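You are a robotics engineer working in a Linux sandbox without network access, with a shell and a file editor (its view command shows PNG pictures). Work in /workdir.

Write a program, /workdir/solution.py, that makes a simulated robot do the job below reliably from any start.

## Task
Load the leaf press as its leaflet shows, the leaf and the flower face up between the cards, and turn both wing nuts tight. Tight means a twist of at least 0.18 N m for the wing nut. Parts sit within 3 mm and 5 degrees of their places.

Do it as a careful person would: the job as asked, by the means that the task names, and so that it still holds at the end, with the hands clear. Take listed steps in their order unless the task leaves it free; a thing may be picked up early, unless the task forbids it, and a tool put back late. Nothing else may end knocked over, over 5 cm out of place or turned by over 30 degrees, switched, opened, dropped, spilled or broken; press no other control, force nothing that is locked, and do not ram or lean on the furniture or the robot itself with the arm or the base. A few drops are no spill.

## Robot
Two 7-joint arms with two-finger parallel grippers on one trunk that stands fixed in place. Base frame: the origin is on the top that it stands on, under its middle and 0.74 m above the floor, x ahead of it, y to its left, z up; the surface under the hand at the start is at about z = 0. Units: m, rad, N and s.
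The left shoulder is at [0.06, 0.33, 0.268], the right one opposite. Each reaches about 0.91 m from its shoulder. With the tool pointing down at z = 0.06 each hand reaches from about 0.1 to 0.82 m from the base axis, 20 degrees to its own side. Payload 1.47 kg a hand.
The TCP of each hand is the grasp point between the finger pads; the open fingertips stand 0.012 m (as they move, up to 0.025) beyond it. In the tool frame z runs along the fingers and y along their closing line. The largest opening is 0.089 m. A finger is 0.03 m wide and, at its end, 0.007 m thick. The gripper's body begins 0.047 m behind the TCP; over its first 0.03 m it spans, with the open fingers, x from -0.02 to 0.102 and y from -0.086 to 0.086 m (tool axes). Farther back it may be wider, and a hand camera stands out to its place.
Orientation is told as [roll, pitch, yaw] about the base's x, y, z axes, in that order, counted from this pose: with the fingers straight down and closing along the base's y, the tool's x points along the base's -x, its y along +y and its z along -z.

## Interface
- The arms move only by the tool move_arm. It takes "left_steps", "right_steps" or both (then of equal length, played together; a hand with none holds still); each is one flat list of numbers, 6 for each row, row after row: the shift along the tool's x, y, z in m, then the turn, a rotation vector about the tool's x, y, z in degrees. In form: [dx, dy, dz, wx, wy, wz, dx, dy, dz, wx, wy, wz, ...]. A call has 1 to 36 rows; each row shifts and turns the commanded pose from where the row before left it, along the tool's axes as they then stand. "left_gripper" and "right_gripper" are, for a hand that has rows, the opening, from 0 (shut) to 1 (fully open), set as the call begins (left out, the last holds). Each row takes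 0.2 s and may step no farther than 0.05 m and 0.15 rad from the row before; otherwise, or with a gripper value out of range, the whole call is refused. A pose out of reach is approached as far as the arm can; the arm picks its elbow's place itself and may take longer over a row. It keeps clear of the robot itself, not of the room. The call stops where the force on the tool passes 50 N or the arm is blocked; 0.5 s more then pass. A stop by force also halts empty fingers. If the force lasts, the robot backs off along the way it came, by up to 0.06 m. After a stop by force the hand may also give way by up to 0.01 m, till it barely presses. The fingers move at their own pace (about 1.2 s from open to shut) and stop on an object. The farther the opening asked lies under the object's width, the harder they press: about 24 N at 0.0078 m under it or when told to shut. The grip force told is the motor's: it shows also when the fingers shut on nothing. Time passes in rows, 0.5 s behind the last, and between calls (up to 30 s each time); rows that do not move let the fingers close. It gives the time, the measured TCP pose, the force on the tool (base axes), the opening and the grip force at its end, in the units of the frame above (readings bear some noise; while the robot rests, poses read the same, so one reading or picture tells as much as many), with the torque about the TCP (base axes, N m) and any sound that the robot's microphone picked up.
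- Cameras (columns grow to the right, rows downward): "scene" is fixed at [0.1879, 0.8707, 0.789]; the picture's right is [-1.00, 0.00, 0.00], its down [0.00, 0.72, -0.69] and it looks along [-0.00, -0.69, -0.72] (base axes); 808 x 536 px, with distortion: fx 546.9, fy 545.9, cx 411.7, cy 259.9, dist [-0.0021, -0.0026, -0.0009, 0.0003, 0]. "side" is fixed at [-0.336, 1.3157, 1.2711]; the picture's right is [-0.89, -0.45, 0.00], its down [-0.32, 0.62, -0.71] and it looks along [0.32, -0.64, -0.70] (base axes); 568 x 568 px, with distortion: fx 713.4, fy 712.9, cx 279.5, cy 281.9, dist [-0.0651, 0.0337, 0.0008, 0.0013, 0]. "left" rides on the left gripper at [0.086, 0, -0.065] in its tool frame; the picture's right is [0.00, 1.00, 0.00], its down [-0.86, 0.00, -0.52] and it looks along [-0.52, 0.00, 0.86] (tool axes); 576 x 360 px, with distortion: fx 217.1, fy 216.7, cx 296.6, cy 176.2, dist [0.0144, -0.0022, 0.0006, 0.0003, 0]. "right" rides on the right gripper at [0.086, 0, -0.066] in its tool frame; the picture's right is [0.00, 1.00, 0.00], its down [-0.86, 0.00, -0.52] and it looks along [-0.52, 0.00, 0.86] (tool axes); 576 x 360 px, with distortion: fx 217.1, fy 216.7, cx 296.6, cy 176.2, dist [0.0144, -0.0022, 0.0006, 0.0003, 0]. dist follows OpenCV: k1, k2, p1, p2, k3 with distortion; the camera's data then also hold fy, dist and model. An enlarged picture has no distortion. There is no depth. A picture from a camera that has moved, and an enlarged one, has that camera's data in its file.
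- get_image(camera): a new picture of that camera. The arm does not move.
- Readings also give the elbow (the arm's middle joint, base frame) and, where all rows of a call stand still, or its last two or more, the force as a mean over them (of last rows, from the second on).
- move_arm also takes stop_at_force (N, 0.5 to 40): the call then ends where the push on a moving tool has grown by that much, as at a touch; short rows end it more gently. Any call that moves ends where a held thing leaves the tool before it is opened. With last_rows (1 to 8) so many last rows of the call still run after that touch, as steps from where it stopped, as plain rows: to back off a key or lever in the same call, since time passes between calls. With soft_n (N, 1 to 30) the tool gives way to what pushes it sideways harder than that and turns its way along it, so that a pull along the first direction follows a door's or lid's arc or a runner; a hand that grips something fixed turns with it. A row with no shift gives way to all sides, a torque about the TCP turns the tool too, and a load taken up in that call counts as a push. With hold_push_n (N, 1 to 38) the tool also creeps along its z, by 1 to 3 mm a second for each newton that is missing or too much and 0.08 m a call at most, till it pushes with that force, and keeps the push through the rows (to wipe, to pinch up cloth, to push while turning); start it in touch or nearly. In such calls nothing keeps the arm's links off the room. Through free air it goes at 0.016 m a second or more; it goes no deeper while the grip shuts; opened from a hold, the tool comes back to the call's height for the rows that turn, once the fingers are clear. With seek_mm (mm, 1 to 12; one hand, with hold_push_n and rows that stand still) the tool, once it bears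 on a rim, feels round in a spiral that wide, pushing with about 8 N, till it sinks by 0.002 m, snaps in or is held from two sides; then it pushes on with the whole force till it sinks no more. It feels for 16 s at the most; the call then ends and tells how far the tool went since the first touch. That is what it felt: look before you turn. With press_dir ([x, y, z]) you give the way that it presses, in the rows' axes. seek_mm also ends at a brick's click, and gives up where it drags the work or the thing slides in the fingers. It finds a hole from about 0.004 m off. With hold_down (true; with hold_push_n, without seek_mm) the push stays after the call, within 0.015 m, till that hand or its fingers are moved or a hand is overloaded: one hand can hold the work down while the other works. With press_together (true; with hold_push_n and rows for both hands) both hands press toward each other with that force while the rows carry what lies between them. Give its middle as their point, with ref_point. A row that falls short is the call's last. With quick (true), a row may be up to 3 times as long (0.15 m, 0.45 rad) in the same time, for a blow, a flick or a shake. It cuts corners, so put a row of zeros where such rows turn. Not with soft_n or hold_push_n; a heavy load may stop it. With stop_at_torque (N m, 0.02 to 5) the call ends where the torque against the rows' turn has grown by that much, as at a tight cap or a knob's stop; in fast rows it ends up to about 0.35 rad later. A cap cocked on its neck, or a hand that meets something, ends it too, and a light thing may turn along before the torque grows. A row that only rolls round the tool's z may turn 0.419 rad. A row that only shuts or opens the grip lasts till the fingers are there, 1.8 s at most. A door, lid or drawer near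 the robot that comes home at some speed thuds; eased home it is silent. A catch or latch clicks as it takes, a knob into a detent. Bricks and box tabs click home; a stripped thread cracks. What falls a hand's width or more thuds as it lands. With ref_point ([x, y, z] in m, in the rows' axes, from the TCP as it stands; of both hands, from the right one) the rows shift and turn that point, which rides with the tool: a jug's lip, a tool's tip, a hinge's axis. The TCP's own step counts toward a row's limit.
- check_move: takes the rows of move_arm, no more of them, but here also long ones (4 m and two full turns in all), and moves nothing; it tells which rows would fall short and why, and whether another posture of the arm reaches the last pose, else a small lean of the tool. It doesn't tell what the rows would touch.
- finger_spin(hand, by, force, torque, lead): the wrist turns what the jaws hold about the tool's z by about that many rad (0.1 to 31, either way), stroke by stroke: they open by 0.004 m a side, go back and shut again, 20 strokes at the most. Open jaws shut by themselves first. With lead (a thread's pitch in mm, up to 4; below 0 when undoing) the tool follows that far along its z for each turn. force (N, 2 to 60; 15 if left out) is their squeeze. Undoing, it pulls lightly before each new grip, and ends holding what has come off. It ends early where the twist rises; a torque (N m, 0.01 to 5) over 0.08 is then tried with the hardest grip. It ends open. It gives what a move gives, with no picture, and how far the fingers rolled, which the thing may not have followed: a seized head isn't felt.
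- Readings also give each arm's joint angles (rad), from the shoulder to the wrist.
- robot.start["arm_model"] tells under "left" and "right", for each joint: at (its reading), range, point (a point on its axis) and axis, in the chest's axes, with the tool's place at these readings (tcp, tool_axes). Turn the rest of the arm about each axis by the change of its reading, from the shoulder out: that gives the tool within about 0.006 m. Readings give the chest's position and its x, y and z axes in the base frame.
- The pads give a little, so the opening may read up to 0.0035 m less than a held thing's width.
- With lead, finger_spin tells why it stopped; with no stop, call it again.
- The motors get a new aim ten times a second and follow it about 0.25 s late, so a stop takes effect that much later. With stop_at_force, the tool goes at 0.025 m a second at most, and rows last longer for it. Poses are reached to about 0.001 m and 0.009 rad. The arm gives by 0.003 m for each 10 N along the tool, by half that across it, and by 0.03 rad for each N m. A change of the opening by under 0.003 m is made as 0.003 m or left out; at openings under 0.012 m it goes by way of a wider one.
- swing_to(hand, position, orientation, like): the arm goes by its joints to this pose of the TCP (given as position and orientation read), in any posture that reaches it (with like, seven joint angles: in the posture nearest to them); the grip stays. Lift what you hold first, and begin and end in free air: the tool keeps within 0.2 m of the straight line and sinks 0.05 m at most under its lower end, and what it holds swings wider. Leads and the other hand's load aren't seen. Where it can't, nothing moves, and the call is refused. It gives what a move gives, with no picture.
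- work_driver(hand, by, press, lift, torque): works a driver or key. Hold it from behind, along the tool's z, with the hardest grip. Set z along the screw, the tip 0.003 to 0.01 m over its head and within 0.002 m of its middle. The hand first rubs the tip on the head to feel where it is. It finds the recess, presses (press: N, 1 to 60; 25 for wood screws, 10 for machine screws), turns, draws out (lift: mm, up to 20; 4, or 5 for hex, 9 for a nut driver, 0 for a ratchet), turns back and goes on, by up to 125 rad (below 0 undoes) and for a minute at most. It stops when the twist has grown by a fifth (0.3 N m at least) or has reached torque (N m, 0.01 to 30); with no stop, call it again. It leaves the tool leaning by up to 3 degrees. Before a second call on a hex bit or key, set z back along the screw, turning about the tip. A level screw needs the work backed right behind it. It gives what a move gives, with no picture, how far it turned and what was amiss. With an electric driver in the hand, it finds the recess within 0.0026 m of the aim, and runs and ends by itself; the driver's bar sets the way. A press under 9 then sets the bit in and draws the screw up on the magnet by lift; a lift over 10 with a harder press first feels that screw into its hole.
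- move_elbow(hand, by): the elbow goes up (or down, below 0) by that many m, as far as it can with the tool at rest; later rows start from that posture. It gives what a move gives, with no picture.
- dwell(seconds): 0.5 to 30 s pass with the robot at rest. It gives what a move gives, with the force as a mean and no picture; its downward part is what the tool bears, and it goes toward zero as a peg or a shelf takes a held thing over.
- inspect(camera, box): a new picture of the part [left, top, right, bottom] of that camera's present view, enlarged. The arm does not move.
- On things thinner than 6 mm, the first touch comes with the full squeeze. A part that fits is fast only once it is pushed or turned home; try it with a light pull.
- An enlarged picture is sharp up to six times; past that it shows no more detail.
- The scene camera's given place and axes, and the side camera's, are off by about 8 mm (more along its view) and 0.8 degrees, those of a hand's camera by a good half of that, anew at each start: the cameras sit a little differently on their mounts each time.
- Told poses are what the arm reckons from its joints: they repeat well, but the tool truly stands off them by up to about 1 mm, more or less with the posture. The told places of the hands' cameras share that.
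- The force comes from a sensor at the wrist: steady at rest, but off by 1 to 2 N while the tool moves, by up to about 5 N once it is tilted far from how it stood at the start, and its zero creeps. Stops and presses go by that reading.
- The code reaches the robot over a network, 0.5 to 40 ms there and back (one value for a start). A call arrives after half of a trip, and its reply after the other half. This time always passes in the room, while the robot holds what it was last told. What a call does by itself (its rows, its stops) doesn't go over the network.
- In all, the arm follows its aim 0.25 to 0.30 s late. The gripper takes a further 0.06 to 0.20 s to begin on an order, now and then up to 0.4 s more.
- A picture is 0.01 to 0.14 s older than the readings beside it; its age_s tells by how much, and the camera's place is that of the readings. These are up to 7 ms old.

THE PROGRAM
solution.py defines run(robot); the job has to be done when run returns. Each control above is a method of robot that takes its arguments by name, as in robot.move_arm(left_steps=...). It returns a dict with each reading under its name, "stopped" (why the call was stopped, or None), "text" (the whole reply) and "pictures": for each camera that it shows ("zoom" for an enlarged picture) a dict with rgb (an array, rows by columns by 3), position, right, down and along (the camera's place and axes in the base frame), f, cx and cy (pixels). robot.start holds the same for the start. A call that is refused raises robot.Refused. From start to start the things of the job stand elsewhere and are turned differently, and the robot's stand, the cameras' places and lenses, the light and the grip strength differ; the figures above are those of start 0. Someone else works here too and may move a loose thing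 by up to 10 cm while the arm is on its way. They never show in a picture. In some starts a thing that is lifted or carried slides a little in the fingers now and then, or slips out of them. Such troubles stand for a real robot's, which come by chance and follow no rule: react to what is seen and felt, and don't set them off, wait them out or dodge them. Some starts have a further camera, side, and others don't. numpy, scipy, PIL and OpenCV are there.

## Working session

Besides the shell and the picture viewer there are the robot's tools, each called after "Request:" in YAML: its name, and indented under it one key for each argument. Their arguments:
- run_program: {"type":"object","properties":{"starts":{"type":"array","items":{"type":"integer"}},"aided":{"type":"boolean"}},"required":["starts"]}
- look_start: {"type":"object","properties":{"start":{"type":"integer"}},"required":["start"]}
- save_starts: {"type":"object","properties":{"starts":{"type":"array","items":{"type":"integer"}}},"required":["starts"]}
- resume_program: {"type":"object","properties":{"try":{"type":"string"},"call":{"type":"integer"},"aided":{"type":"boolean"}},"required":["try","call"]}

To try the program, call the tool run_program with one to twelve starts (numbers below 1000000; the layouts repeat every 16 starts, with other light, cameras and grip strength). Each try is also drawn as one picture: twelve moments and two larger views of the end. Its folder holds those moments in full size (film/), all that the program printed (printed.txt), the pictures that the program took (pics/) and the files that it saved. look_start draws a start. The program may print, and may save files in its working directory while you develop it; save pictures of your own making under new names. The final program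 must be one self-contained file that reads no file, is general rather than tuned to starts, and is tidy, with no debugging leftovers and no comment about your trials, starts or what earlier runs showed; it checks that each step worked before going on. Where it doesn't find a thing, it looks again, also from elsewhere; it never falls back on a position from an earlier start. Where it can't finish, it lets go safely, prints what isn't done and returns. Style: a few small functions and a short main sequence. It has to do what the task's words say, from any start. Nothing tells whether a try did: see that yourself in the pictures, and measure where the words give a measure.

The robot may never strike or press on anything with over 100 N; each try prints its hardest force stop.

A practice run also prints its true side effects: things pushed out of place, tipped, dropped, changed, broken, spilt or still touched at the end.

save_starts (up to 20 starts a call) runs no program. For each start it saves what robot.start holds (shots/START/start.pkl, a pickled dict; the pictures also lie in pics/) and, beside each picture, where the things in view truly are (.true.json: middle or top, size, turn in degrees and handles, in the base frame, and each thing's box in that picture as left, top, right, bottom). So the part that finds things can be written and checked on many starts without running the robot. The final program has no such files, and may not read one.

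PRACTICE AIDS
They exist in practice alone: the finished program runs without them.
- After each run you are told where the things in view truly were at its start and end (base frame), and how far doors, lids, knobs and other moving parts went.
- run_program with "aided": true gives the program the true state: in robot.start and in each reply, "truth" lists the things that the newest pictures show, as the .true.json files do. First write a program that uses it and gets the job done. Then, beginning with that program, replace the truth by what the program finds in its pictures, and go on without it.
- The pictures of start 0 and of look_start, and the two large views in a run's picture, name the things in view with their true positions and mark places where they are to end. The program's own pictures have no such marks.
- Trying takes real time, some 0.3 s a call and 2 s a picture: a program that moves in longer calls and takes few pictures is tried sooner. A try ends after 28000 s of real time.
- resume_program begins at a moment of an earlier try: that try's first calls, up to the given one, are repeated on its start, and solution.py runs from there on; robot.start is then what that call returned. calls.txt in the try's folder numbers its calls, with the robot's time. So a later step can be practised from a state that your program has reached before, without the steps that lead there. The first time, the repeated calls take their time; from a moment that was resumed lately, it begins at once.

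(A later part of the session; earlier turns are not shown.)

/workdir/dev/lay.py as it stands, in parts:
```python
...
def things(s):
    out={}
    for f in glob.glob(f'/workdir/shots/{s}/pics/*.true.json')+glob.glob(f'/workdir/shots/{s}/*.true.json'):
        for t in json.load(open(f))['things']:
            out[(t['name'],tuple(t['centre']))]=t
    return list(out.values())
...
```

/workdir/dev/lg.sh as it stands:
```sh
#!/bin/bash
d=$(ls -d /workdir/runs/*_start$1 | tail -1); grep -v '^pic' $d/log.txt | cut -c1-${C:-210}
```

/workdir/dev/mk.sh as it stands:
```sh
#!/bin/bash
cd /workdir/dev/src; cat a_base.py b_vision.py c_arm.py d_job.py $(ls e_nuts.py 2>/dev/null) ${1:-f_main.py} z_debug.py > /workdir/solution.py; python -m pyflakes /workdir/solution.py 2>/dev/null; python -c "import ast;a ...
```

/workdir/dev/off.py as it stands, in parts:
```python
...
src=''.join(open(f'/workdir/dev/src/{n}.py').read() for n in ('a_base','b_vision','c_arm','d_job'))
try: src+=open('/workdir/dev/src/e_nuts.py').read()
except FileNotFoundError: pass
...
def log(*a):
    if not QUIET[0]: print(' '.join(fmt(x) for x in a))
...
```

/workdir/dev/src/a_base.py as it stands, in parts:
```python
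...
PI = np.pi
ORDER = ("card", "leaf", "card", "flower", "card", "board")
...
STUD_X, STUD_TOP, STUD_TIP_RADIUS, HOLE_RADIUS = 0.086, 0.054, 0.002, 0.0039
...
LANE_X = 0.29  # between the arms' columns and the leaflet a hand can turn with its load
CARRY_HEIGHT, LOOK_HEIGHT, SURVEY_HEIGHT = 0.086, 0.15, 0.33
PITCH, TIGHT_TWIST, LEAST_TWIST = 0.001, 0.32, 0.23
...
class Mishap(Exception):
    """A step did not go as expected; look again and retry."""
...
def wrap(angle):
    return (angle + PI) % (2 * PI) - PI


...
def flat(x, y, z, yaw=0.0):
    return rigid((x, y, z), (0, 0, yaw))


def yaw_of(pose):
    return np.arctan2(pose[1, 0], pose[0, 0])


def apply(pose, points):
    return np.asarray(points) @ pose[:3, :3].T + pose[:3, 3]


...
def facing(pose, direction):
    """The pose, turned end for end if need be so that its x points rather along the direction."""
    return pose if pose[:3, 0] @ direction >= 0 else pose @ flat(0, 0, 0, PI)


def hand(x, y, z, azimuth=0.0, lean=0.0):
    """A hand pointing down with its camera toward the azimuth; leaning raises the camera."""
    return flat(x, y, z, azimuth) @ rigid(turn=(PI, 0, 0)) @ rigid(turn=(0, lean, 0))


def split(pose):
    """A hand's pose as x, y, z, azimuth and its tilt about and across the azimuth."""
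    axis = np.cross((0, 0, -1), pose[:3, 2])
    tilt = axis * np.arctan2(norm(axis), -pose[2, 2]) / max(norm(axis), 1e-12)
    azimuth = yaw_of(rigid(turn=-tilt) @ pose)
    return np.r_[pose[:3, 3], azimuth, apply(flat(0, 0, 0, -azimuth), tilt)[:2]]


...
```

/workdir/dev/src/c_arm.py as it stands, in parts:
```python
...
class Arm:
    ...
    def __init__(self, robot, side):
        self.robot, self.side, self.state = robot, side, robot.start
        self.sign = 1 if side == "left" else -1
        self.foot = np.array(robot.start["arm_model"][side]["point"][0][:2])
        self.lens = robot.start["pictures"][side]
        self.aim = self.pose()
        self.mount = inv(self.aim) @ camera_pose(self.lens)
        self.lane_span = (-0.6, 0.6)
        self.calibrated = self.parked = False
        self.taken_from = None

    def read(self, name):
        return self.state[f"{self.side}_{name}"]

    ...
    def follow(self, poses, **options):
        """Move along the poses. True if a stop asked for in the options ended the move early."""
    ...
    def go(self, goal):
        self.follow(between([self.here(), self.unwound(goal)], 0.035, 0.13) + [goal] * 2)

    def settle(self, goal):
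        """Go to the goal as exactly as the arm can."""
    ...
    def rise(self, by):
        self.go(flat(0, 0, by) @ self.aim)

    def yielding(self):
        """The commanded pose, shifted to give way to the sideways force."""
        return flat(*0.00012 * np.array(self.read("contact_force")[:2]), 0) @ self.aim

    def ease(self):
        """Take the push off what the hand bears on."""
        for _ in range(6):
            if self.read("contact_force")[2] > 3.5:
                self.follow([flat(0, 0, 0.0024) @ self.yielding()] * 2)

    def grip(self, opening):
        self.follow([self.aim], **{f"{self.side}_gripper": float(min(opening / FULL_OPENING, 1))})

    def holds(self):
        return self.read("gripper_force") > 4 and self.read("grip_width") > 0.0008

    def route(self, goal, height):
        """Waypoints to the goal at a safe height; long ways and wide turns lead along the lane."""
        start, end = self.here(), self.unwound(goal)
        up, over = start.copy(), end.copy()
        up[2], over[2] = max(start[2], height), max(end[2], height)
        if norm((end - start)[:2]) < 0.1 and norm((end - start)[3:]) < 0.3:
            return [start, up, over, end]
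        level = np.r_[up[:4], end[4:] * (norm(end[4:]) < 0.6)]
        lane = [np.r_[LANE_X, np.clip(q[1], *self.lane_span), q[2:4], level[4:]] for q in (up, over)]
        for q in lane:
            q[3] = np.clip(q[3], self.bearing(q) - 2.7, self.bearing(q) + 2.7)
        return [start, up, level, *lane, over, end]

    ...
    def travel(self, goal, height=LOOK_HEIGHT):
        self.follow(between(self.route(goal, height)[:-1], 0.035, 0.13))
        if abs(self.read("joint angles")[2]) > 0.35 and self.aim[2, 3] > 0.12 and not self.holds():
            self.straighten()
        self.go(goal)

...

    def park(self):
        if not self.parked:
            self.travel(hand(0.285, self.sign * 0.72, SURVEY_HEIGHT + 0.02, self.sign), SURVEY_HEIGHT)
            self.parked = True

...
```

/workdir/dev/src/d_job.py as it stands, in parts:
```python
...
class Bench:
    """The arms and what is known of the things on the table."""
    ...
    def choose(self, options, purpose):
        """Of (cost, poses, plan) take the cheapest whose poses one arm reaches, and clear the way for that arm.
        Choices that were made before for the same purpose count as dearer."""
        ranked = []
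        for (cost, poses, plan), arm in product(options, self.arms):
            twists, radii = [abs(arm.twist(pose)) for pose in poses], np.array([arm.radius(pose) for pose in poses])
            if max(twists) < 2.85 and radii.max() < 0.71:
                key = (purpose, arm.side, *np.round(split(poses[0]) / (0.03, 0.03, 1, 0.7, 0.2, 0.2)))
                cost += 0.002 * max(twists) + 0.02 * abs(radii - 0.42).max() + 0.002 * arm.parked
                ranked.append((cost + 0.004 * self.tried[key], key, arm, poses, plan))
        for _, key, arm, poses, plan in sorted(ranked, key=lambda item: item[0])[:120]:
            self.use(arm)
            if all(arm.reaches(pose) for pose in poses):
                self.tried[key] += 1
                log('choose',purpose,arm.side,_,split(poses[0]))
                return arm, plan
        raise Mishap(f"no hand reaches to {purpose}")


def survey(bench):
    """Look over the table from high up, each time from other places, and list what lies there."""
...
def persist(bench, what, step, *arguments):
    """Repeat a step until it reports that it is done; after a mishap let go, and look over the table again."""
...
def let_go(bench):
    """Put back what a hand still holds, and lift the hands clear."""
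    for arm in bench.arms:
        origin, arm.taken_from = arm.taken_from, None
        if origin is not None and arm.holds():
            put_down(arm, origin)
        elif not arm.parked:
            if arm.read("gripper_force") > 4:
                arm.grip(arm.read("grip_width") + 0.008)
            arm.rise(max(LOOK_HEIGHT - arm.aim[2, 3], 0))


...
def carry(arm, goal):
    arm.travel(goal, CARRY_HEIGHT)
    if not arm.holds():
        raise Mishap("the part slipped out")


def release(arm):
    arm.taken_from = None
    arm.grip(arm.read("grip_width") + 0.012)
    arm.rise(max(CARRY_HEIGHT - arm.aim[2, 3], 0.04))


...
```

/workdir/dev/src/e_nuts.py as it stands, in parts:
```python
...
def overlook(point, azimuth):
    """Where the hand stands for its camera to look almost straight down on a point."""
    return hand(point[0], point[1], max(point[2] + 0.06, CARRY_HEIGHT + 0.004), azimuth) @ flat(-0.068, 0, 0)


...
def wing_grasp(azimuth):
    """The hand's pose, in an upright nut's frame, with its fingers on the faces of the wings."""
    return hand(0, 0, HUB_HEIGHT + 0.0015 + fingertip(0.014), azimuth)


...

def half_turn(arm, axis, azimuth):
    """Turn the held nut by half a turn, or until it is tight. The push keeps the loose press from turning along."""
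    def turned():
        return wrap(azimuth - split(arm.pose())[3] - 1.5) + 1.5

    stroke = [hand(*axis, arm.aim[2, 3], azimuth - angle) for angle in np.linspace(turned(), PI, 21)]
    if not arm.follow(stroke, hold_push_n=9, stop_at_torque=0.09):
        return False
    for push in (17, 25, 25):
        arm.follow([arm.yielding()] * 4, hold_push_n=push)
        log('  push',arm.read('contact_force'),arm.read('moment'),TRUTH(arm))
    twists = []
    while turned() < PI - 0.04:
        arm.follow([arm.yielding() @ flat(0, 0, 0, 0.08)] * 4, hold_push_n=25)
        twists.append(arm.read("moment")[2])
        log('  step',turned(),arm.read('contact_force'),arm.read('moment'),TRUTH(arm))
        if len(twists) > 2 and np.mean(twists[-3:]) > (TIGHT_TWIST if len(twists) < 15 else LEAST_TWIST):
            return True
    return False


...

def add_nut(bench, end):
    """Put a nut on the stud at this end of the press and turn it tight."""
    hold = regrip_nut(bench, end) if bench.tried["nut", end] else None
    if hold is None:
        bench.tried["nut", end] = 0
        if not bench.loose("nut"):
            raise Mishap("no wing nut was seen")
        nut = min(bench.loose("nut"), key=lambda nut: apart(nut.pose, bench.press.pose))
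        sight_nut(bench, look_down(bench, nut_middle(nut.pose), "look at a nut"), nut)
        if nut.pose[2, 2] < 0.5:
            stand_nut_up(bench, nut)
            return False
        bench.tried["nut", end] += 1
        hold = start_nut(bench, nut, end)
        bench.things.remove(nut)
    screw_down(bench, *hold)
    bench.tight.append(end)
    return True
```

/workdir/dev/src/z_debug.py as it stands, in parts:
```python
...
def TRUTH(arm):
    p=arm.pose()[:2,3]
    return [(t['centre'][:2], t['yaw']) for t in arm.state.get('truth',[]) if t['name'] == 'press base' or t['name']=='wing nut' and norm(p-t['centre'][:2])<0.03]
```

```bash
cd /workdir; C=170 dev/lg.sh 32 | sed -n '/DONE layer 6/,$p' | head -75
```

```text
DONE layer 6 (board) 548.8 279.1
choose look at a nut left 0.001052 [ 0.3284  0.0753  0.09   -0.7854 -0.      0.    ]
nut 0.02543 [0.3839 0.032  0.007 ] 130.2 [-0.7639 -0.6453  0.    ]
choose stand a nut up left 0.02514 [ 0.3667  0.0175  0.026  -2.4402 -0.      0.    ]
nut 0.01557 [0.3835 0.0328 0.007 ] 130 [-0.7665 -0.6423  0.    ]
took 0.0329 15.8 0 [0.2 -0.5 -0.1]
 * 592.6 left [ 0.2091  0.0526  0.0775  0.5201  0.0079 -1.096 ] [-2.6 -3.6 1] elb 0.5251 stopped in row 20 (left hand): the force on the tool changed by as much as was as
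choose look at a nut left 0.004095 [ 0.1662  0.1038  0.112  -0.7854 -0.      0.    ]
nut 0.04507 [0.2117 0.0559 0.045 ] 117.8 [0. 0. 1.]
choose set a nut on right 0.01407 [ 0.2117  0.0559  0.0808  2.0568 -0.      0.    ]
nut 0.02602 [0.2126 0.0548 0.045 ] 118.3 [0. 0. 1.]
took 0.0032 24.3 0 [0 -0.1 0.7]
held [ 0.2898 -0.3148 35.7995]
stud 0.9875 -0.1 0.1
 * 655 right [ 0.2937  0.0211  0.0872  2.7486  0.002  -0.    ] [0.4 -0.4 0.9] elb 0.556 stopped in row 9 (right hand): the force on the tool changed by as much as was ask
sunk 0.002599 [0 -0.9 6] [[[0.213 0.055] -23] [[0.293 0.022] 158]]
stroke [ 0.2933  0.0232  0.0867 -0.3916  0.004  -0.002 ] [-2.6 -0.5 8] [0.01 0.09 0.02] 0.0032 -0.047
stroke [ 0.2954  0.0218  0.0859 -0.3926  0.002  -0.    ] [0.7 -3 8.1] [-0.04 0.06 0.04] 0.0032 0.045
stroke [ 0.2941  0.0226  0.0854 -0.3926  0.002  -0.002 ] [-0.7 -1.4 8] [0.03 0.16 0.03] 0.0032 0.119
stroke [ 0.2942  0.0213  0.0845 -0.3906  0.004  -0.    ] [-1.7 -2.1 10.4] [-0.03 0.13 0.03] 0.0032 0.171
stroke [ 0.2941  0.0217  0.0835 -0.3856  0.002   0.    ] [-0.8 -1.5 8.1] [0.02 0.12 0.03] 0.0032 0.209
stroke [ 0.2942  0.0217  0.083  -0.3896  0.002  -0.    ] [-1.1 -1.1 8.7] [-0.03 0.08 0.03] 0.0032 0.234
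stroke [ 0.2942  0.0219  0.0824 -0.3876  0.003  -0.002 ] [-1.2 -2.6 10.2] [0.01 0.13 0.02] 0.0032 0.253
stroke [ 0.2956  0.0217  0.0818 -0.3906 -0.004   0.    ] [1.1 -4.7 9.1] [-0.05 0.11 0.04] 0.0032 0.267
stroke [ 0.2935  0.0232  0.0815 -0.3836 -0.      0.002 ] [-2.5 -0.1 8.6] [0.1 0.18 0.03] 0.0032 0.284
stroke [ 0.2944  0.0217  0.0808 -0.3906 -0.002   0.002 ] [-0.1 -3.4 9.6] [-0.04 0.1 0.04] 0.0032 0.286
stroke [ 0.2944  0.0219  0.0804 -0.3916 -0.002   0.001 ] [-0.8 -3.1 9.4] [-0.01 0.08 0.03] 0.0032 0.297
stroke [ 0.2946  0.0217  0.0799 -0.3876 -0.003   0.002 ] [0.6 -2.5 7.7] [0 0.09 0.08] 0.0032 0.302
 * 834.1 right [ 0.2937  0.0211  0.0797  2.5586 -0.      0.002 ] [-0.6 -0.2 1.3] elb 0.5549 stopped in row 4 (right hand): the torque grew by the amount asked; the comman
  push [-3.4 -4.8 16.4] [0 0.14 0] [[[0.215 0.055] -22] [[0.295 0.022] 147]]
  push [-5.6 -8 25.4] [-0.15 0.14 0.05] [[[0.215 0.055] -22] [[0.295 0.022] 147]]
  push [-4.3 -6 24.1] [-0.05 0.15 0.05] [[[0.215 0.055] -22] [[0.295 0.023] 147]]
  step 0.2643 [-3.2 -4.8 24.8] [-0.04 0.14 0.13] [[[0.215 0.055] -22] [[0.295 0.023] 143]]
  step 0.3383 [-2.7 -3.6 25.8] [0.01 0.12 0.14] [[[0.216 0.055] -22] [[0.295 0.023] 138]]
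  step 0.4183 [-2.6 -2.7 25.5] [-0.12 0.08 0.21] [[[0.216 0.055] -22] [[0.295 0.023] 134]]
  step 0.5023 [-0.7 -2.3 24.6] [-0.03 0.09 0.21] [[[0.216 0.055] -22] [[0.295 0.023] 129]]
  step 0.5813 [-0.9 -0.6 23.9] [-0.07 0.04 0.24] [[[0.216 0.055] -22] [[0.295 0.023] 125]]
  step 0.6593 [-1.2 -1.4 26.4] [-0.13 0.11 0.26] [[[0.216 0.056] -22] [[0.295 0.023] 120]]
  step 0.7383 [-0.6 0 23.4] [-0.21 0 0.27] [[[0.216 0.056] -22] [[0.295 0.023] 116]]
  step 0.8133 [-1.7 -1.4 25.9] [-0.11 0.07 0.3] [[[0.216 0.056] -23] [[0.295 0.023] 111]]
  step 0.8973 [0.2 -0.4 25.1] [-0.13 0.04 0.31] [[[0.216 0.056] -23] [[0.295 0.023] 107]]
  step 0.9753 [1.4 -0.1 22.9] [-0.06 0.07 0.4] [[[0.216 0.056] -23] [[0.295 0.023] 102]]
stroke [ 0.2952  0.0227  0.0793  1.7735 -0.018  -0.005 ] [1.4 -0.1 22.9] [-0.06 0.07 0.4] 0.0035 0.442
DONE a wing nut 614.6 859.3
choose look at a nut right 0.002344 [ 0.3734  0.0886  0.09    0.7854 -0.     -0.    ]
nut 0.009375 [0.4264 0.1284 0.007 ] -156.7 [-0.3954  0.9185  0.    ]
choose stand a nut up right 0.01754 [ 0.4175  0.149   0.026   1.9773 -0.     -0.    ]
nut 0.007704 [0.4262 0.1279 0.007 ] -157.1 [-0.3891  0.9212  0.    ]
took 0.0329 15.7 0 [0.2 -0.3 0.6]
 * 900.4 right [ 0.2091  0.0528  0.0771  0.5261 -0.0022 -1.098 ] [1 0.6 0.4] elb 0.5531 stopped in row 20 (right hand): the force on the tool changed by as much as was as
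choose look at a nut right 0.002239 [ 0.2141 -0.0122  0.112   1.5708 -0.      0.    ]
nut 0.02899 [0.2126 0.0541 0.045 ] 122 [0. 0. 1.]
choose set a nut on right 0.01283 [ 0.2126  0.0541  0.0808 -1.0126 -0.      0.    ]
nut 0.0293 [0.2132 0.0554 0.045 ] 122.6 [0. 0. 1.]
took 0.0032 24.1 0 [0.3 -0.4 0.3]
held [-0.3922  0.4156 35.9985]
stud 0.9863 1 -0.9
 * 947 right [0.136  0.0889 0.0869 2.3566 0.002  0.003 ] [0.4 -0.9 0.9] elb 0.5551 stopped in row 8 (right hand): the force on the tool changed by as much as was asked; t
sunk 0.003199 [-0.3 -5 9.8] [[[0.214 0.054] -24] [[0.136 0.089] -45]]
stroke [ 0.1362  0.0902  0.0863 -0.7816  0.002  -0.    ] [-0.8 -3.3 8.8] [-0.06 0.06 0] 0.0032 -0.119
stroke [ 0.1366  0.0895  0.0855 -0.7816  0.003  -0.    ] [1.1 -2.4 7.9] [0.01 0.03 -0.02] 0.0032 0.03
stroke [ 0.1361  0.0901  0.0848 -0.7786  0.002  -0.002 ] [-1.1 -3.5 8.7] [0.11 0.15 0.03] 0.0032 0.141
stroke [ 0.1354  0.0904  0.0846 -0.7786  0.002  -0.    ] [-0.7 -2.3 8.1] [-0.09 -0.04 0.03] 0.0032 0.225
stroke [ 0.1352  0.091   0.0841 -0.7786  0.003   0.002 ] [-1 -1 7.6] [0.1 0.14 0.03] 0.0032 0.281
stroke [ 0.1365  0.0898  0.0831 -0.7816  0.005  -0.    ] [-0.9 -2.6 8.5] [-0.05 0.02 0.03] 0.0032 0.318
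stroke [ 0.1362  0.0904  0.0828 -0.7786  0.003  -0.    ] [-1.2 -3.1 8.7] [-0.05 0.08 0.03] 0.0032 0.347
stroke [ 0.1361  0.0903  0.0826 -0.7836  0.003   0.    ] [-1.3 -3 8.8] [-0.03 0.07 0.03] 0.0032 0.368
stroke [ 0.1351  0.0905  0.082  -0.7856  0.004  -0.    ] [-0.6 -2.9 8.8] [-0.02 0.1 0.02] 0.0032 0.38
stroke [ 0.1357  0.0905  0.0817 -0.7866  0.002   0.002 ] [-1 -2.9 8.2] [0.01 0.07 0.03] 0.0032 0.389
stroke [ 0.1367  0.089   0.0809 -0.7836 -0.002   0.002 ] [0.8 -4.5 9.1] [-0.01 0.07 0.03] 0.0032 0.394
stroke [ 0.1365  0.0897  0.0806 -0.7816  0.      0.002 ] [-0.8 -5 9.6] [-0.01 0.08 0.03] 0.0032 0.4
stroke [ 0.1368  0.0917  0.0806 -0.7556  0.004   0.    ] [2.2 -1.5 10] [0.02 -0.01 0.84] 0.0059 0.405
 * 1136 right [ 0.1393  0.0896  0.0804 -0.7276  0.005  -0.002 ] [0.5 -0.2 0.3] elb 0.554  [right hand out of reach, approached as far as the arm can: row 1 (row 1: the ar
survey [[nut 62 -61 45 0] [base 100 12 15 62]] [ 0.508  -0.0703]
choose look at a stud right 0.00446 [ 0.061  -0.1325  0.114   1.5708 -0.      0.    ]
```

```bash
cd /workdir; for s in 38 36; do C=150 dev/lg.sh $s | sed -n '/DONE layer 6/,$p' | grep -v "^choose\|^  push\|^nut\|^held\|^took" | head -62 | cut -c1-135; echo; done
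```

```text
DONE layer 6 (board) 566.4 577.4
 * 631.8 left [ 0.2352  0.0663  0.0777 -2.0964 -0.0017 -1.098 ] [-1.5 0.8 -2.9] elb 0.5539 stopped in row 20 (left hand): the force on 
stud 0.9833 0.4 0.4
 * 670.3 left [ 0.3178  0.0705  0.0871  0.7796  0.     -0.002 ] [-0.9 0.2 1] elb 0.5648 stopped in row 8 (left hand): the force on the 
sunk 0.003 [-4.1 3.4 10.8] [[[0.233 0.061] -174] [[0.319 0.07] 45]]
stroke [ 0.3189  0.0701  0.0864 -2.3546  0.008  -0.002 ] [-0.9 2.2 8.7] [0 0.01 0.01] 0.003 0.033
stroke [ 0.3185  0.0697  0.0858 -2.3546  0.005  -0.002 ] [-1.3 1.8 8.9] [0.08 -0.03 0.01] 0.003 0.115
stroke [ 0.318   0.0699  0.0847 -2.3506  0.005  -0.    ] [-2.9 1.6 9.4] [0.02 -0.04 0.01] 0.003 0.18
stroke [ 0.3186  0.0701  0.0843 -2.3566  0.003  -0.    ] [-0.5 0.5 6.6] [0.07 -0.02 0.02] 0.003 0.227
stroke [ 0.3186  0.0701  0.0832 -2.3496  0.      0.    ] [-2 3.8 9.8] [0.05 0 0.01] 0.003 0.262
stroke [ 0.3183  0.0697  0.0828 -2.3526  0.002   0.    ] [-0.1 1.5 9.1] [-0.05 -0.01 0.02] 0.003 0.288
stroke [ 0.3184  0.0704  0.0821 -2.3506  0.      0.    ] [-2.4 3.8 10.2] [0.05 -0.07 0.01] 0.003 0.307
stroke [ 0.3179  0.07    0.0818 -2.3516  0.003   0.    ] [-2.5 0.1 7.3] [0.05 -0.05 0.01] 0.003 0.325
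stroke [ 0.3185  0.07    0.0817 -2.3496  0.003  -0.    ] [-4 2.2 8.5] [0.03 -0.05 0.01] 0.003 0.337
stroke [ 0.3196  0.0703  0.0806 -2.3486  0.003  -0.    ] [-1.1 2.4 9] [0.04 -0.03 0.01] 0.003 0.346
stroke [ 0.3181  0.0699  0.08   -2.3566  0.006  -0.002 ] [-3 2 9.8] [-0.01 0.01 0.01] 0.003 0.351
stroke [ 0.3182  0.07    0.0795 -2.3506  0.003   0.    ] [-3 1.1 10.1] [-0.01 -0.01 0.05] 0.003 0.356
 * 851.4 left [ 0.3176  0.0702  0.0796  0.6286 -0.002  -0.    ] [-1 0.3 1.9] elb 0.564 stopped in row 4 (left hand): the torque grew by
  step 0.2288 [-4.5 2.9 23.6] [0.13 -0.12 0.09] [[[0.234 0.061] -174] [[0.319 0.069] 32]]
  step 0.3088 [-4.2 3.5 24.1] [0.05 -0.05 0.09] [[[0.234 0.061] -175] [[0.319 0.069] 27]]
  step 0.3888 [-1.9 3.2 24.8] [0.07 -0.03 0.08] [[[0.234 0.061] -175] [[0.319 0.069] 23]]
  step 0.4619 [-1.7 3.2 24.5] [0.06 -0.03 0.2] [[[0.234 0.06] -175] [[0.319 0.069] 19]]
  step 0.5448 [-2.3 1.5 26.4] [0.08 0.04 0.15] [[[0.234 0.06] -175] [[0.319 0.068] 14]]
  step 0.6249 [-2.4 1.7 26.2] [0.09 -0.07 0.14] [[[0.234 0.06] -175] [[0.319 0.068] 10]]
  step 0.7039 [-0.9 -0.7 25.4] [0.01 0.21 0.22] [[[0.234 0.06] -175] [[0.319 0.068] 5]]
  step 0.7819 [-1.4 -0.4 25] [-0.04 0.1 0.25] [[[0.234 0.06] -175] [[0.319 0.068] 1]]
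  step 0.8581 [1 -0.1 24.4] [0.08 0.05 0.37] [[[0.234 0.06] -175] [[0.319 0.068] -4]]
  step 0.9391 [-2 0.4 26.3] [-0.06 0 0.31] [[[0.234 0.061] -175] [[0.319 0.068] -8]]
  step 1.019 [0.6 0.5 24.3] [0 -0.11 0.34] [[[0.234 0.061] -175] [[0.319 0.068] -13]]
stroke [ 0.3186  0.069   0.079  -0.2337 -0.009  -0.014 ] [0.6 0.5 24.3] [0 -0.11 0.34] 0.0034 0.476
DONE a wing nut 877.7 595.6
 * 923 left [ 0.2297  0.0561  0.078   1.0416  0.     -1.105 ] [-2.6 -2 4] elb 0.491 stopped in row 20 (left hand): the force on the too
stud 0.9896 -17.2 5.3
 * 986 right [0.1294 0.0577 0.0865 2.7506 0.     0.    ] [0.2 0.7 0.2] elb 0.5611 stopped in row 9 (right hand): the force on the tool 
sunk 0.003001 [-1.3 -1 6.5] [[[0.215 0.061] -177] [[0.13 0.058] 158]]
stroke [ 0.1298  0.059   0.0858 -0.3856 -0.      0.003 ] [-0.6 -4 10] [-0.19 0.11 0.04] 0.003 0.316
stroke [ 0.1292  0.0585  0.0852 -0.3876  0.002   0.003 ] [-0.8 -1.2 6.8] [-0.11 0.1 0.05] 0.003 0.391
stroke [ 0.1299  0.0585  0.0848 -0.3876  0.002   0.002 ] [-0.7 -4 10] [-0.19 0.1 0.05] 0.003 0.447
stroke [ 0.1297  0.0583  0.0845 -0.3886  0.004   0.003 ] [0.2 -1 9] [-0.14 0.08 0.05] 0.003 0.487
stroke [ 0.1284  0.0597  0.0837 -0.3856  0.002   0.004 ] [-2.2 -1.3 11] [-0.09 0.21 0.05] 0.003 0.511
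stroke [ 0.1301  0.0587  0.0836 -0.3946  0.002  -0.    ] [0.1 -2.8 9] [-0.09 0.04 0.05] 0.003 0.532
stroke [ 0.1297  0.0581  0.0832 -0.3906  0.      0.002 ] [-0.8 -1.3 6.8] [-0.13 0.31 0.05] 0.003 0.543
stroke [ 0.1298  0.0586  0.083  -0.3896  0.002   0.002 ] [-1.5 -1.4 6.9] [-0.12 0.03 0.05] 0.003 0.557
stroke [ 0.1295  0.0586  0.0821 -0.3836  0.003   0.003 ] [-1.1 -1.4 6.9] [-0.17 0.08 0.05] 0.003 0.562
stroke [ 0.1296  0.0581  0.0813 -0.3906  0.002   0.002 ] [1.4 -3.5 10] [-0.17 0.12 0.05] 0.003 0.564
stroke [ 0.1298  0.0583  0.0809 -0.3896  0.002   0.004 ] [-1.3 -2.5 10] [-0.1 0.24 0.04] 0.003 0.569
stroke [ 0.1296  0.0586  0.0803 -0.3906 -0.007   0.004 ] [-0.2 -3.1 8.3] [-0.04 0.18 0.06] 0.003 0.567
stroke [ 0.1302  0.0602  0.0801 -0.3766  0.01   -0.    ] [2.7 1.3 6.4] [-0.02 0.11 0.52] 0.0034 0.565
stroke [ 0.1299  0.0576  0.0818 -0.3966 -0.001  -0.002 ] [1.7 -5 10.9] [-0.25 0.11 0] 0.0087 0.565
survey [[nut 130 39 45 0] [base 216 67 15 6]] [0.508  0.1597]
stud 0.995 2.9 -13.6
 * 1294 right [ 0.133   0.0431  0.0805  1.8346 -0.002   0.003 ] [1.5 -1.2 0.1] elb 0.5619 stopped in row 3 (right hand): the torque gre
  step 0.06338 [1.9 -4.4 23.6] [-0.15 0.07 0.75] [[[0.083 -0.024] 55] [[0.133 0.046] -75]]
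  step 0.1334 [0.8 -3.2 24.9] [-0.25 -0.01 0.82] [[[0.083 -0.024] 55] [[0.133 0.046] -78]]
  step 0.2134 [1.4 -3.2 24.7] [-0.28 0.08 0.84] [[[0.083 -0.024] 54] [[0.133 0.046] -82]]
stroke [ 0.1333  0.0463  0.0795  1.6216 -0.005  -0.007 ] [1.4 -3.2 24.7] [-0.28 0.08 0.84] 0.0061 0.079
DONE a wing nut 1234 1310

DONE layer 6 (board) 497.3 305
stud 0.9809 -0.1 1.8
 * 598.1 right [ 0.3189  0.146   0.0871  2.7506 -0.002  -0.009 ] [0.7 -0.3 0.6] elb 0.514 stopped in row 9 (right hand): the force on t
sunk 0.003101 [-0.7 -3.3 9] [[[0.233 0.149] 179] [[0.319 0.147] 158]]
stroke [ 0.319   0.1471  0.0864 -0.3926  0.007  -0.004 ] [-1 -2.7 9.2] [-0.03 0.02 0.05] 0.0032 -0.234
stroke [ 0.3194  0.1473  0.0858 -0.3926  0.      0.002 ] [-1.1 -2.6 8.1] [0.02 0 0.04] 0.0032 -0.183
stroke [ 0.3199  0.1469  0.0848 -0.3916  0.005  -0.002 ] [0.1 -3.2 8.4] [-0.02 0.04 0.05] 0.0032 -0.138
stroke [ 0.3202  0.1467  0.0838 -0.3946  0.002  -0.004 ] [1.2 -3.7 8.7] [0.08 0.04 0.05] 0.0032 -0.105
stroke [ 0.3192  0.1486  0.0834 -0.3906  0.007   0.002 ] [-0.2 -0.9 7.4] [0.04 -0.01 0.05] 0.0032 -0.075
stroke [ 0.319   0.1476  0.0828 -0.3856  0.003   0.002 ] [-2.5 -2 9.5] [0.01 0.06 0.04] 0.0032 -0.051
stroke [ 0.3193  0.1469  0.0823 -0.3916  0.003  -0.    ] [0 -1.3 7.4] [0.05 0.06 0.04] 0.0032 -0.007
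 * 701.7 right [0.3196 0.1468 0.0822 1.8436 0.     0.002 ] [-0.2 -1.6 1.2] elb 0.5101 stopped in row 8 (right hand): the torque grew by
  step 0.9844 [-2.6 -6.5 25.8] [0.09 0.14 0.02] [[[0.235 0.15] 179] [[0.321 0.149] -79]]
  step 1.064 [-1.5 -3.7 24.6] [-0.07 0.02 0.05] [[[0.235 0.15] 179] [[0.321 0.149] -83]]
  step 1.14 [-1.2 -2.5 25.4] [-0.03 0.11 0.05] [[[0.235 0.15] 179] [[0.321 0.149] -88]]
  step 1.219 [-0.8 -3.1 25.6] [-0.02 0.09 0.06] [[[0.235 0.15] 179] [[0.321 0.149] -92]]
  step 1.304 [-0.2 -0.5 24.6] [-0.04 0.11 0.04] [[[0.235 0.15] 179] [[0.321 0.149] -97]]
  step 1.382 [0.3 -0.6 24.5] [-0.08 0.1 0.04] [[[0.235 0.15] 179] [[0.321 0.149] -102]]
  step 1.461 [-0.2 -0.3 24.5] [-0.08 0.11 0.05] [[[0.235 0.15] 179] [[0.321 0.149] -106]]
  step 1.545 [-0.1 -1.1 26.5] [-0.13 0.13 0.06] [[[0.235 0.15] 179] [[0.321 0.149] -111]]
  step 1.624 [0.3 0 24.6] [-0.12 0.13 0.04] [[[0.235 0.15] 179] [[0.321 0.149] -116]]
  step 1.701 [-0.5 -0.7 26.3] [-0.13 0.17 0.05] [[[0.235 0.15] 179] [[0.321 0.149] -120]]
  step 1.785 [0.1 -0.6 26] [-0.17 0.15 0.05] [[[0.235 0.15] 179] [[0.321 0.149] -125]]
  step 1.86 [0.1 0.2 24.1] [-0.06 0.13 0.05] [[[0.235 0.15] 179] [[0.321 0.149] -129]]
  step 1.944 [-0.6 -1.6 25.9] [0.09 0.03 0] [[[0.235 0.15] 179] [[0.321 0.149] -134]]
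  step 2.021 [0.1 0.2 23.8] [-0.04 0.14 0.05] [[[0.235 0.15] 179] [[0.321 0.149] -138]]
  step 2.101 [-0.1 -0.8 25.5] [-0.06 0.17 0.05] [[[0.235 0.15] 179] [[0.321 0.149] -143]]
  step 2.183 [-0.3 -1.2 25.6] [0.03 0.06 0.05] [[[0.235 0.15] 179] [[0.321 0.149] -148]]
  step 2.262 [0.7 1.3 24.4] [0.01 0.1 0.06] [[[0.235 0.15] 179] [[0.321 0.149] -152]]
  step 2.339 [-1.2 -1.6 25.7] [0.07 -0.17 0.05] [[[0.235 0.15] 179] [[0.321 0.149] -156]]
  step 2.422 [0.5 0.4 24.6] [-0.01 0.07 0.04] [[[0.235 0.15] 179] [[0.321 0.149] -161]]
  step 2.503 [0 0.3 24.5] [0.04 -0.13 0.05] [[[0.235 0.15] 179] [[0.321 0.149] -166]]
  step 2.579 [-1.1 -1.5 25.6] [-0.01 -0.18 0.06] [[[0.235 0.15] 179] [[0.321 0.149] -170]]
  step 2.661 [0 0.4 24.8] [-0.01 -0.12 0.06] [[[0.235 0.15] 179] [[0.321 0.149] -175]]
  step 2.742 [-0.8 -0.6 26.7] [-0.05 -0.16 0.05] [[[0.235 0.15] 179] [[0.321 0.149] -180]]
  step 2.822 [0 0.3 24.7] [-0.05 -0.19 0.05] [[[0.235 0.15] 179] [[0.321 0.149] 176]]
  step 2.9 [-0.1 0.4 24.7] [-0.04 -0.13 0.04] [[[0.235 0.15] 179] [[0.321 0.149] 171]]
  step 2.98 [0.1 0.5 24.8] [-0.06 -0.13 0.05] [[[0.235 0.15] 179] [[0.321 0.149] 167]]
  step 3.063 [0.1 0.8 24.6] [-0.04 -0.11 0.04] [[[0.235 0.15] 179] [[0.321 0.149] 162]]
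  step 3.139 [-0.5 -0.9 25.5] [-0.09 -0.13 0.05] [[[0.235 0.15] 179] [[0.321 0.149] 158]]
stroke [ 0.3209  0.1481  0.0811 -0.3905  0.019  -0.007 ] [-0.5 -0.9 25.5] [-0.09 -0.13 0.05] 0.0032 0.005
stroke [ 0.3218  0.1457  0.0813 -0.3926  0.003  -0.    ] [1.9 -3.9 9.1] [-0.06 -0.1 0.05] 0.0032 0.037
stroke [ 0.318   0.1496  0.0806 -0.3856  0.003   0.001 ] [-1.8 -0.4 7.8] [0.07 0.03 0.04] 0.0032 0.059
stroke [ 0.3197  0.1477  0.0801 -0.3836 -0.002   0.001 ] [-0.7 -2 7.4] [0.07 0.1 0.03] 0.0032 0.072
stroke [ 0.3205  0.1465  0.0798 -0.3876 -0.002   0.002 ] [-0.7 -4.7 8.2] [-0.03 0.12 0.1] 0.0032 0.08
stroke [ 0.3203  0.1494  0.08   -0.3806  0.002  -0.005 ] [0.9 -0.9 8.9] [0.02 0.08 0.25] 0.0032 0.084
stroke [ 0.3194  0.1499  0.0804 -0.3826  0.009  -0.    ] [0.2 0.2 8.6] [0.03 0.05 0.27] 0.0035 0.093
survey [[nut 323 147 45 0] [base 265 78 15 53]] [0.512  0.0334]
stud 0.9959 3 -0.2
 * 955.4 right [ 0.3183  0.1466  0.0814  2.7176 -0.005  -0.    ] [0.5 -2.6 2] elb 0.513 stopped in row 3 (right hand): the torque grew 
  step 0.09667 [-1.4 -2.5 24.7] [-0.03 0.07 0.37] [[[0.261 0.088] -133] [[0.32 0.151] 153]]
  step 0.1787 [-1.1 -1.5 25.4] [-0.05 0.11 0.45] [[[0.26 0.09] -134] [[0.32 0.152] 148]]
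  step 0.2557 [-0.4 -1.2 24.9] [0 0.12 0.49] [[[0.26 0.091] -135] [[0.32 0.152] 144]]
stroke [ 0.3196  0.1514  0.0804  2.4976 -0.028   0.    ] [-0.4 -1.2 24.9] [0 0.12 0.49] 0.0035 0.147
DONE a wing nut 895.7 971.9
survey [[nut 171 77 0 0] [base 255 90 15 45]] [0.512  0.0334]
survey [[nut 198 73 45 0] [base 258 90 15 45]] [0.512  0.0334]
survey [[nut 203 82 45 0] [base 258 89 15 45]] [0.512  0.0334]
survey [[nut 167 74 0 0] [base 255 90 15 45]] [0.512  0.0334]
 * 1362 right [0.1601 0.0827 0.0289 2.3736 0.004  0.005 ] [0 -0.3 1.3] elb 0.541 stopped in row 1 (right hand): the held thing left the
survey [[nut 199 73 45 0] [base 258 92 15 45]] [0.512  0.0334]
```

```bash
cd /workdir; for s in 37 42; do C=420 dev/lg.sh $s | grep -B7 -A1 -m1 "out of reach"; echo; done
```

```text
 * 208.2 right [ 0.1933 -0.1652  0.0385 -0.3716 -0.002  -0.007 ] [-0.5 0.1 0.7] elb 0.55 stopped in row 31 (right hand): the force on the tool changed by as much as was asked; the commanded pose now lies on the row's li []
lowered 0.004338 [-0.5 0.1 0.7] [-0.01 -0.02 0.02]
choose check layer 1 left 0.005739 [ 0.1929 -0.1656  0.15   -0.3702 -0.      0.    ]
stud 0.9861 0.2 0.1
press 0.9911 [ 0.1929 -0.1661] -20.77 -0.2045
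check card 0.8304 [0.5652 0.2964 1.3118]
DONE layer 1 (card) 232.7 220.7
 * 233.8 left [ 0.1931 -0.1649  0.1684 -0.3696 -0.002   0.    ] [0.3 0.1 -0.3] elb 0.5449  [left hand out of reach, approached as far as the arm can: row 2 (row 2: the arm would meet the other arm; short by 0.029 m and 0.0 rad)]
 * 235.8 left [ 0.1932 -0.1649  0.1682 -0.3696 -0.002   0.    ] [0.2 0 -0.3] elb 0.545  [left hand out of reach, approached as far as the arm can: row 1 (row 1: the arm would meet the other arm; short by 0.028 m and 0.0 rad)]

 * 329.8 right [ 0.1539 -0.1424  0.0411 -0.0016 -0.     -0.001 ] [0.5 0.2 0.9] elb 0.542 stopped in row 29 (right hand): the force on the tool changed by as much as was asked; the commanded pose now lies on the row's li []
lowered 0.002811 [0.5 0.2 0.9] [-0.08 0.07 0.01]
choose check layer 2 left 0.00599 [ 0.1534 -0.1425  0.15    0.0028 -0.     -0.    ]
stud 0.981 0.4 0.9
press 0.8646 [ 0.1538 -0.1415] 0.05021 -0.0788
check leaf 1 [0.2027 0.1259 1.3126]
DONE layer 2 (leaf) 354.5 342.6
 * 356.2 left [ 0.1533 -0.1428  0.2419  0.0076  0.004  -0.003 ] [0.4 0.3 -0.2] elb 0.5591  [left hand out of reach, approached as far as the arm can: row 4 (row 4: the arm would meet the other arm; short by 0.022 m and 0.0 rad)]
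 * 358.2 left [ 0.1531 -0.1429  0.2441  0.0076  0.004  -0.003 ] [0 0.2 -0.5] elb 0.5591  [left hand out of reach, approached as far as the arm can: row 1 (row 1: the arm would meet the other arm; short by 0.031 m and 0.0 rad)]
```

View /workdir/runs/029_start37/film.png

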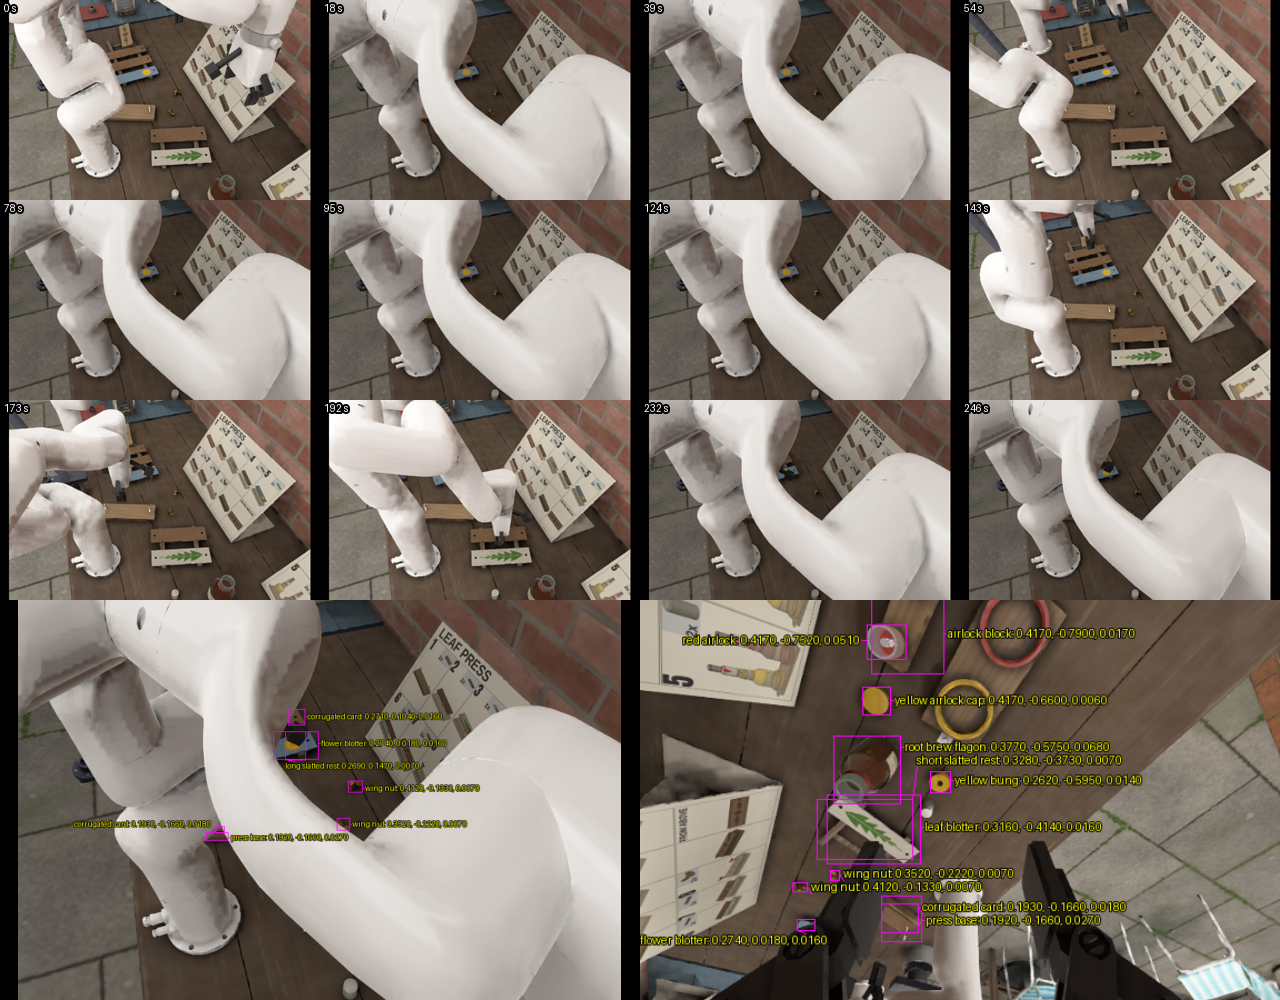

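```bash
cd /workdir/dev/src; python - <<'EOF'
def sub(f, a, b):
    s=open(f).read(); assert s.count(a)==1,(f,a,s.count(a)); open(f,'w').write(s.replace(a,b))
sub('c_arm.py','up[2], over[2] = max(start[2], height), max(end[2], height)','up[2], over[2] = max(start[2], min(height, LOOK_HEIGHT)), max(end[2], height)')
sub('c_arm.py','''    def park(self):''','''    def retreat(self):
        """Lift the hand clear and bring it to the lane, from wherever it was stopped."""
        with suppress(Mishap):
            self.rise(max(LOOK_HEIGHT - self.aim[2, 3], 0))
        if self.aim[2, 3] > 0.1:
            self.go(flat(LANE_X - self.aim[0, 3], 0, 0) @ self.aim)

    def park(self):''')
sub('c_arm.py','''    def grip(self, opening):
''','''    def grip(self, opening):
        self.idle_moment = self.read("moment")[2]
''')
sub('c_arm.py','''        self.taken_from = None
''','''        self.taken_from, self.idle_moment = None, 0.0
''')
sub('d_job.py','''            arm.rise(max(LOOK_HEIGHT - arm.aim[2, 3], 0))
''','''            arm.retreat()
''')
sub('d_job.py','''            if arm.read("gripper_force") > 4:
                arm.grip''','''            if arm.read("gripper_force") > 4:
                arm.ease()
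                arm.grip''')
sub('d_job.py','''                ranked.append((cost + 0.004''','''                cost += 0.1 * max(0.25 - min(norm(pose[:2, 3] - arm.foot * (1, -1)) for pose in poses), 0)
                ranked.append((cost + 0.004''')
sub('d_job.py','''    arm.travel(goal, CARRY_HEIGHT)''','''    small = arm.read("grip_width") < 0.04
    arm.travel(goal, NUT_CARRY_HEIGHT if small else CARRY_HEIGHT)''')
sub('a_base.py','CARRY_HEIGHT, LOOK_HEIGHT, SURVEY_HEIGHT = 0.086, 0.15, 0.33','CARRY_HEIGHT, NUT_CARRY_HEIGHT, LOOK_HEIGHT, SURVEY_HEIGHT = 0.086, 0.11, 0.15, 0.33')
sub('e_nuts.py','max(point[2] + 0.06, CARRY_HEIGHT + 0.004)','max(point[2] + 0.06, 0.1)')
s=open('e_nuts.py').read()
a=s.index('def half_turn'); b=s.index('def add_nut')
s=s[:a]+'''def half_turn(arm, azimuth, twists):
    """Turn the held nut until the hand stands half a turn from the azimuth; True as soon as the nut is tight.
    Once it bites, the steps get short, their twists are listed, and a firmer push keeps the loose press still."""
    def remaining():
        return wrap(split(arm.pose())[3] - azimuth + PI / 2) + PI / 2

    while remaining() > 0.03:
        if twists and arm.read("contact_force")[2] < 20:
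            for push in (17, 25, 25):
                arm.follow([arm.yielding()] * 4, hold_push_n=push)
        step = min(remaining(), 0.08 if twists else 0.4)
        arm.follow([arm.yielding() @ flat(0, 0, 0, step * share) for share in (1 / 3, 2 / 3, 1, 1, 1)],
                   hold_push_n=25 if twists else 13)
        twist = arm.read("moment")[2] - arm.idle_moment
        if twists or twist > 0.08:
            twists.append(twist)
            log('  step',remaining(),twist,arm.read('contact_force'),TRUTH(arm))
        if len(twists) > 2 and np.mean(twists[-3:]) > (TIGHT_TWIST if len(twists) < 16 else LEAST_TWIST):
            return True
        if len(twists) > 3 and max(twists[-4:]) < 0.06:
            twists.clear()
        if len(twists) > 22:
            raise Mishap("the nut does not get tight")
    return False


def screw_down(bench, arm, azimuth):
    """Turn the held nut down in half turns from the azimuth until it is tight on the top board."""
    heights, twists = [], []
    while len(heights) < 6 or heights[-1] < heights[-6] - PITCH / 2:
        before = arm.pose()[:2, 3]
        tight = half_turn(arm, azimuth, twists)
        log('stroke',split(arm.pose())[:4],arm.read('contact_force'),arm.read('moment')[2],arm.idle_moment,TRUTH(arm))
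        if not arm.holds():
            raise Mishap("the fingers lost the nut")
        arm.ease()
        heights.append(arm.pose()[2, 3])
        if tight:
            release(arm)
            if heights[-1] - wing_grasp(0)[2, 3] > bench.stack_top + 0.0025:
                raise Mishap("the nut jams above the board")
            return
        start = hand(*(before + arm.pose()[:2, 3]) / 2, heights[-1], azimuth)
        arm.grip(0.044)
        arm.follow([start @ flat(0, 0, 0, angle) for angle in np.linspace(PI, 0, 9)])
        arm.settle(start)
        arm.grip(0)
    raise Mishap("the nut does not run down the thread")


'''+s[b:]
open('e_nuts.py','w').write(s)
EOF
cat > f_main.py <<'EOF'


def first_look(bench):
    for arm in bench.arms:
        arm.park()
    survey(bench)
    return True


def clear_hands(bench):
    let_go(bench)
    for arm in bench.arms:
        arm.park()
    return True


def run(robot):
    bench = Bench(robot)
    try:
        persist(bench, "finding the parts", first_look)
        persist(bench, "making room", make_room)
        for number, kind in enumerate(ORDER, 1):
            persist(bench, f"layer {number} ({kind})", add_layer, kind)
        for number, end in enumerate((1, -1), 1):
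            persist(bench, f"wing nut {number}", add_nut, end)
    except Unfinished as step:
        print(f"Not done: {step} and all after it.")
    with suppress(Mishap, robot.Refused):
        clear_hands(bench)
EOF
cd ..; cat > t18.py <<'EOF'
from off import *
from lay import things
import types
for s in range(16):
    T=things(s); b=[t for t in T if t['name']=='press base'][0]
    pose=facing(flat(*b['centre'][:2],0.015,np.radians(b['yaw'])),(1,0,0))
    studs=apply(pose,[(STUD_X,0,0),(-STUD_X,0,0)])[:,:2]
    feet=np.array([(0.06,0.33),(0.06,-0.33)])
    print(s,b['centre'][:2],round(np.degrees(yaw_of(pose))),'pole %.3f'%norm(studs,axis=1).min(),'mid-foot %.3f'%norm(feet-pose[:2,3],axis=1).min(),'stud-foot %.3f'%min(norm(studs-f,axis=1).min() for f in feet))
EOF
python t18.py; for s in 32 34 36 37 38 42; do grep -h "^room" ../runs/029_start$s/log.txt | cut -c1-200; done
```

```text
0 [0.216, 0.057] 2 pole 0.141 mid-foot 0.314 stud-foot 0.285
1 [0.194, -0.086] -88 pole 0.191 mid-foot 0.278 stud-foot 0.209
2 [0.259, -0.194] 16 pole 0.280 mid-foot 0.241 stud-foot 0.162
3 [0.215, -0.089] -85 pole 0.208 mid-foot 0.287 stud-foot 0.225
4 [0.23, 0.155] -16 pole 0.232 mid-foot 0.244 stud-foot 0.175
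5 [0.192, -0.167] -21 pole 0.176 mid-foot 0.210 stud-foot 0.201
6 [0.233, 0.06] 6 pole 0.156 mid-foot 0.321 stud-foot 0.292
7 [0.255, -0.012] 83 pole 0.263 mid-foot 0.373 stud-foot 0.297
8 [0.202, -0.046] 47 pole 0.180 mid-foot 0.318 stud-foot 0.236
9 [0.226, 0.147] -13 pole 0.219 mid-foot 0.247 stud-foot 0.183
10 [0.166, -0.183] 11 pole 0.215 mid-foot 0.181 stud-foot 0.132
11 [0.196, -0.077] -69 pole 0.165 mid-foot 0.287 stud-foot 0.240
12 [0.095, -0.178] -32 pole 0.134 mid-foot 0.156 stud-foot 0.152
13 [0.191, -0.161] 1 pole 0.193 mid-foot 0.214 stud-foot 0.173
14 [0.272, 0.047] 88 pole 0.272 mid-foot 0.354 stud-foot 0.292
15 [0.182, 0.016] 7 pole 0.097 mid-foot 0.337 stud-foot 0.327
room [[0.005748 [0.215  0.0553] -0.3976] [0.006 [0.215  0.0553] -0.5476] [0.007 [0.215  0.0753] -0.2476]]
room [[0.008828 [ 0.2675 -0.2023] -0.3382] [0.0099 [ 0.2575 -0.1923] -0.3382] [0.01099 [ 0.2475 -0.1923] -0.3382]]
room [[0.005 [0.2325 0.1477] -0.01416] [0.005828 [0.2425 0.1477] -0.01416] [0.005972 [0.2425 0.1377] -0.1642]]
room [[0.02295 [ 0.155  -0.1407] 0.00708] [0.02695 [ 0.155  -0.1307] 0.00708] [0.02711 [ 0.165  -0.1407] 0.00708]]
```

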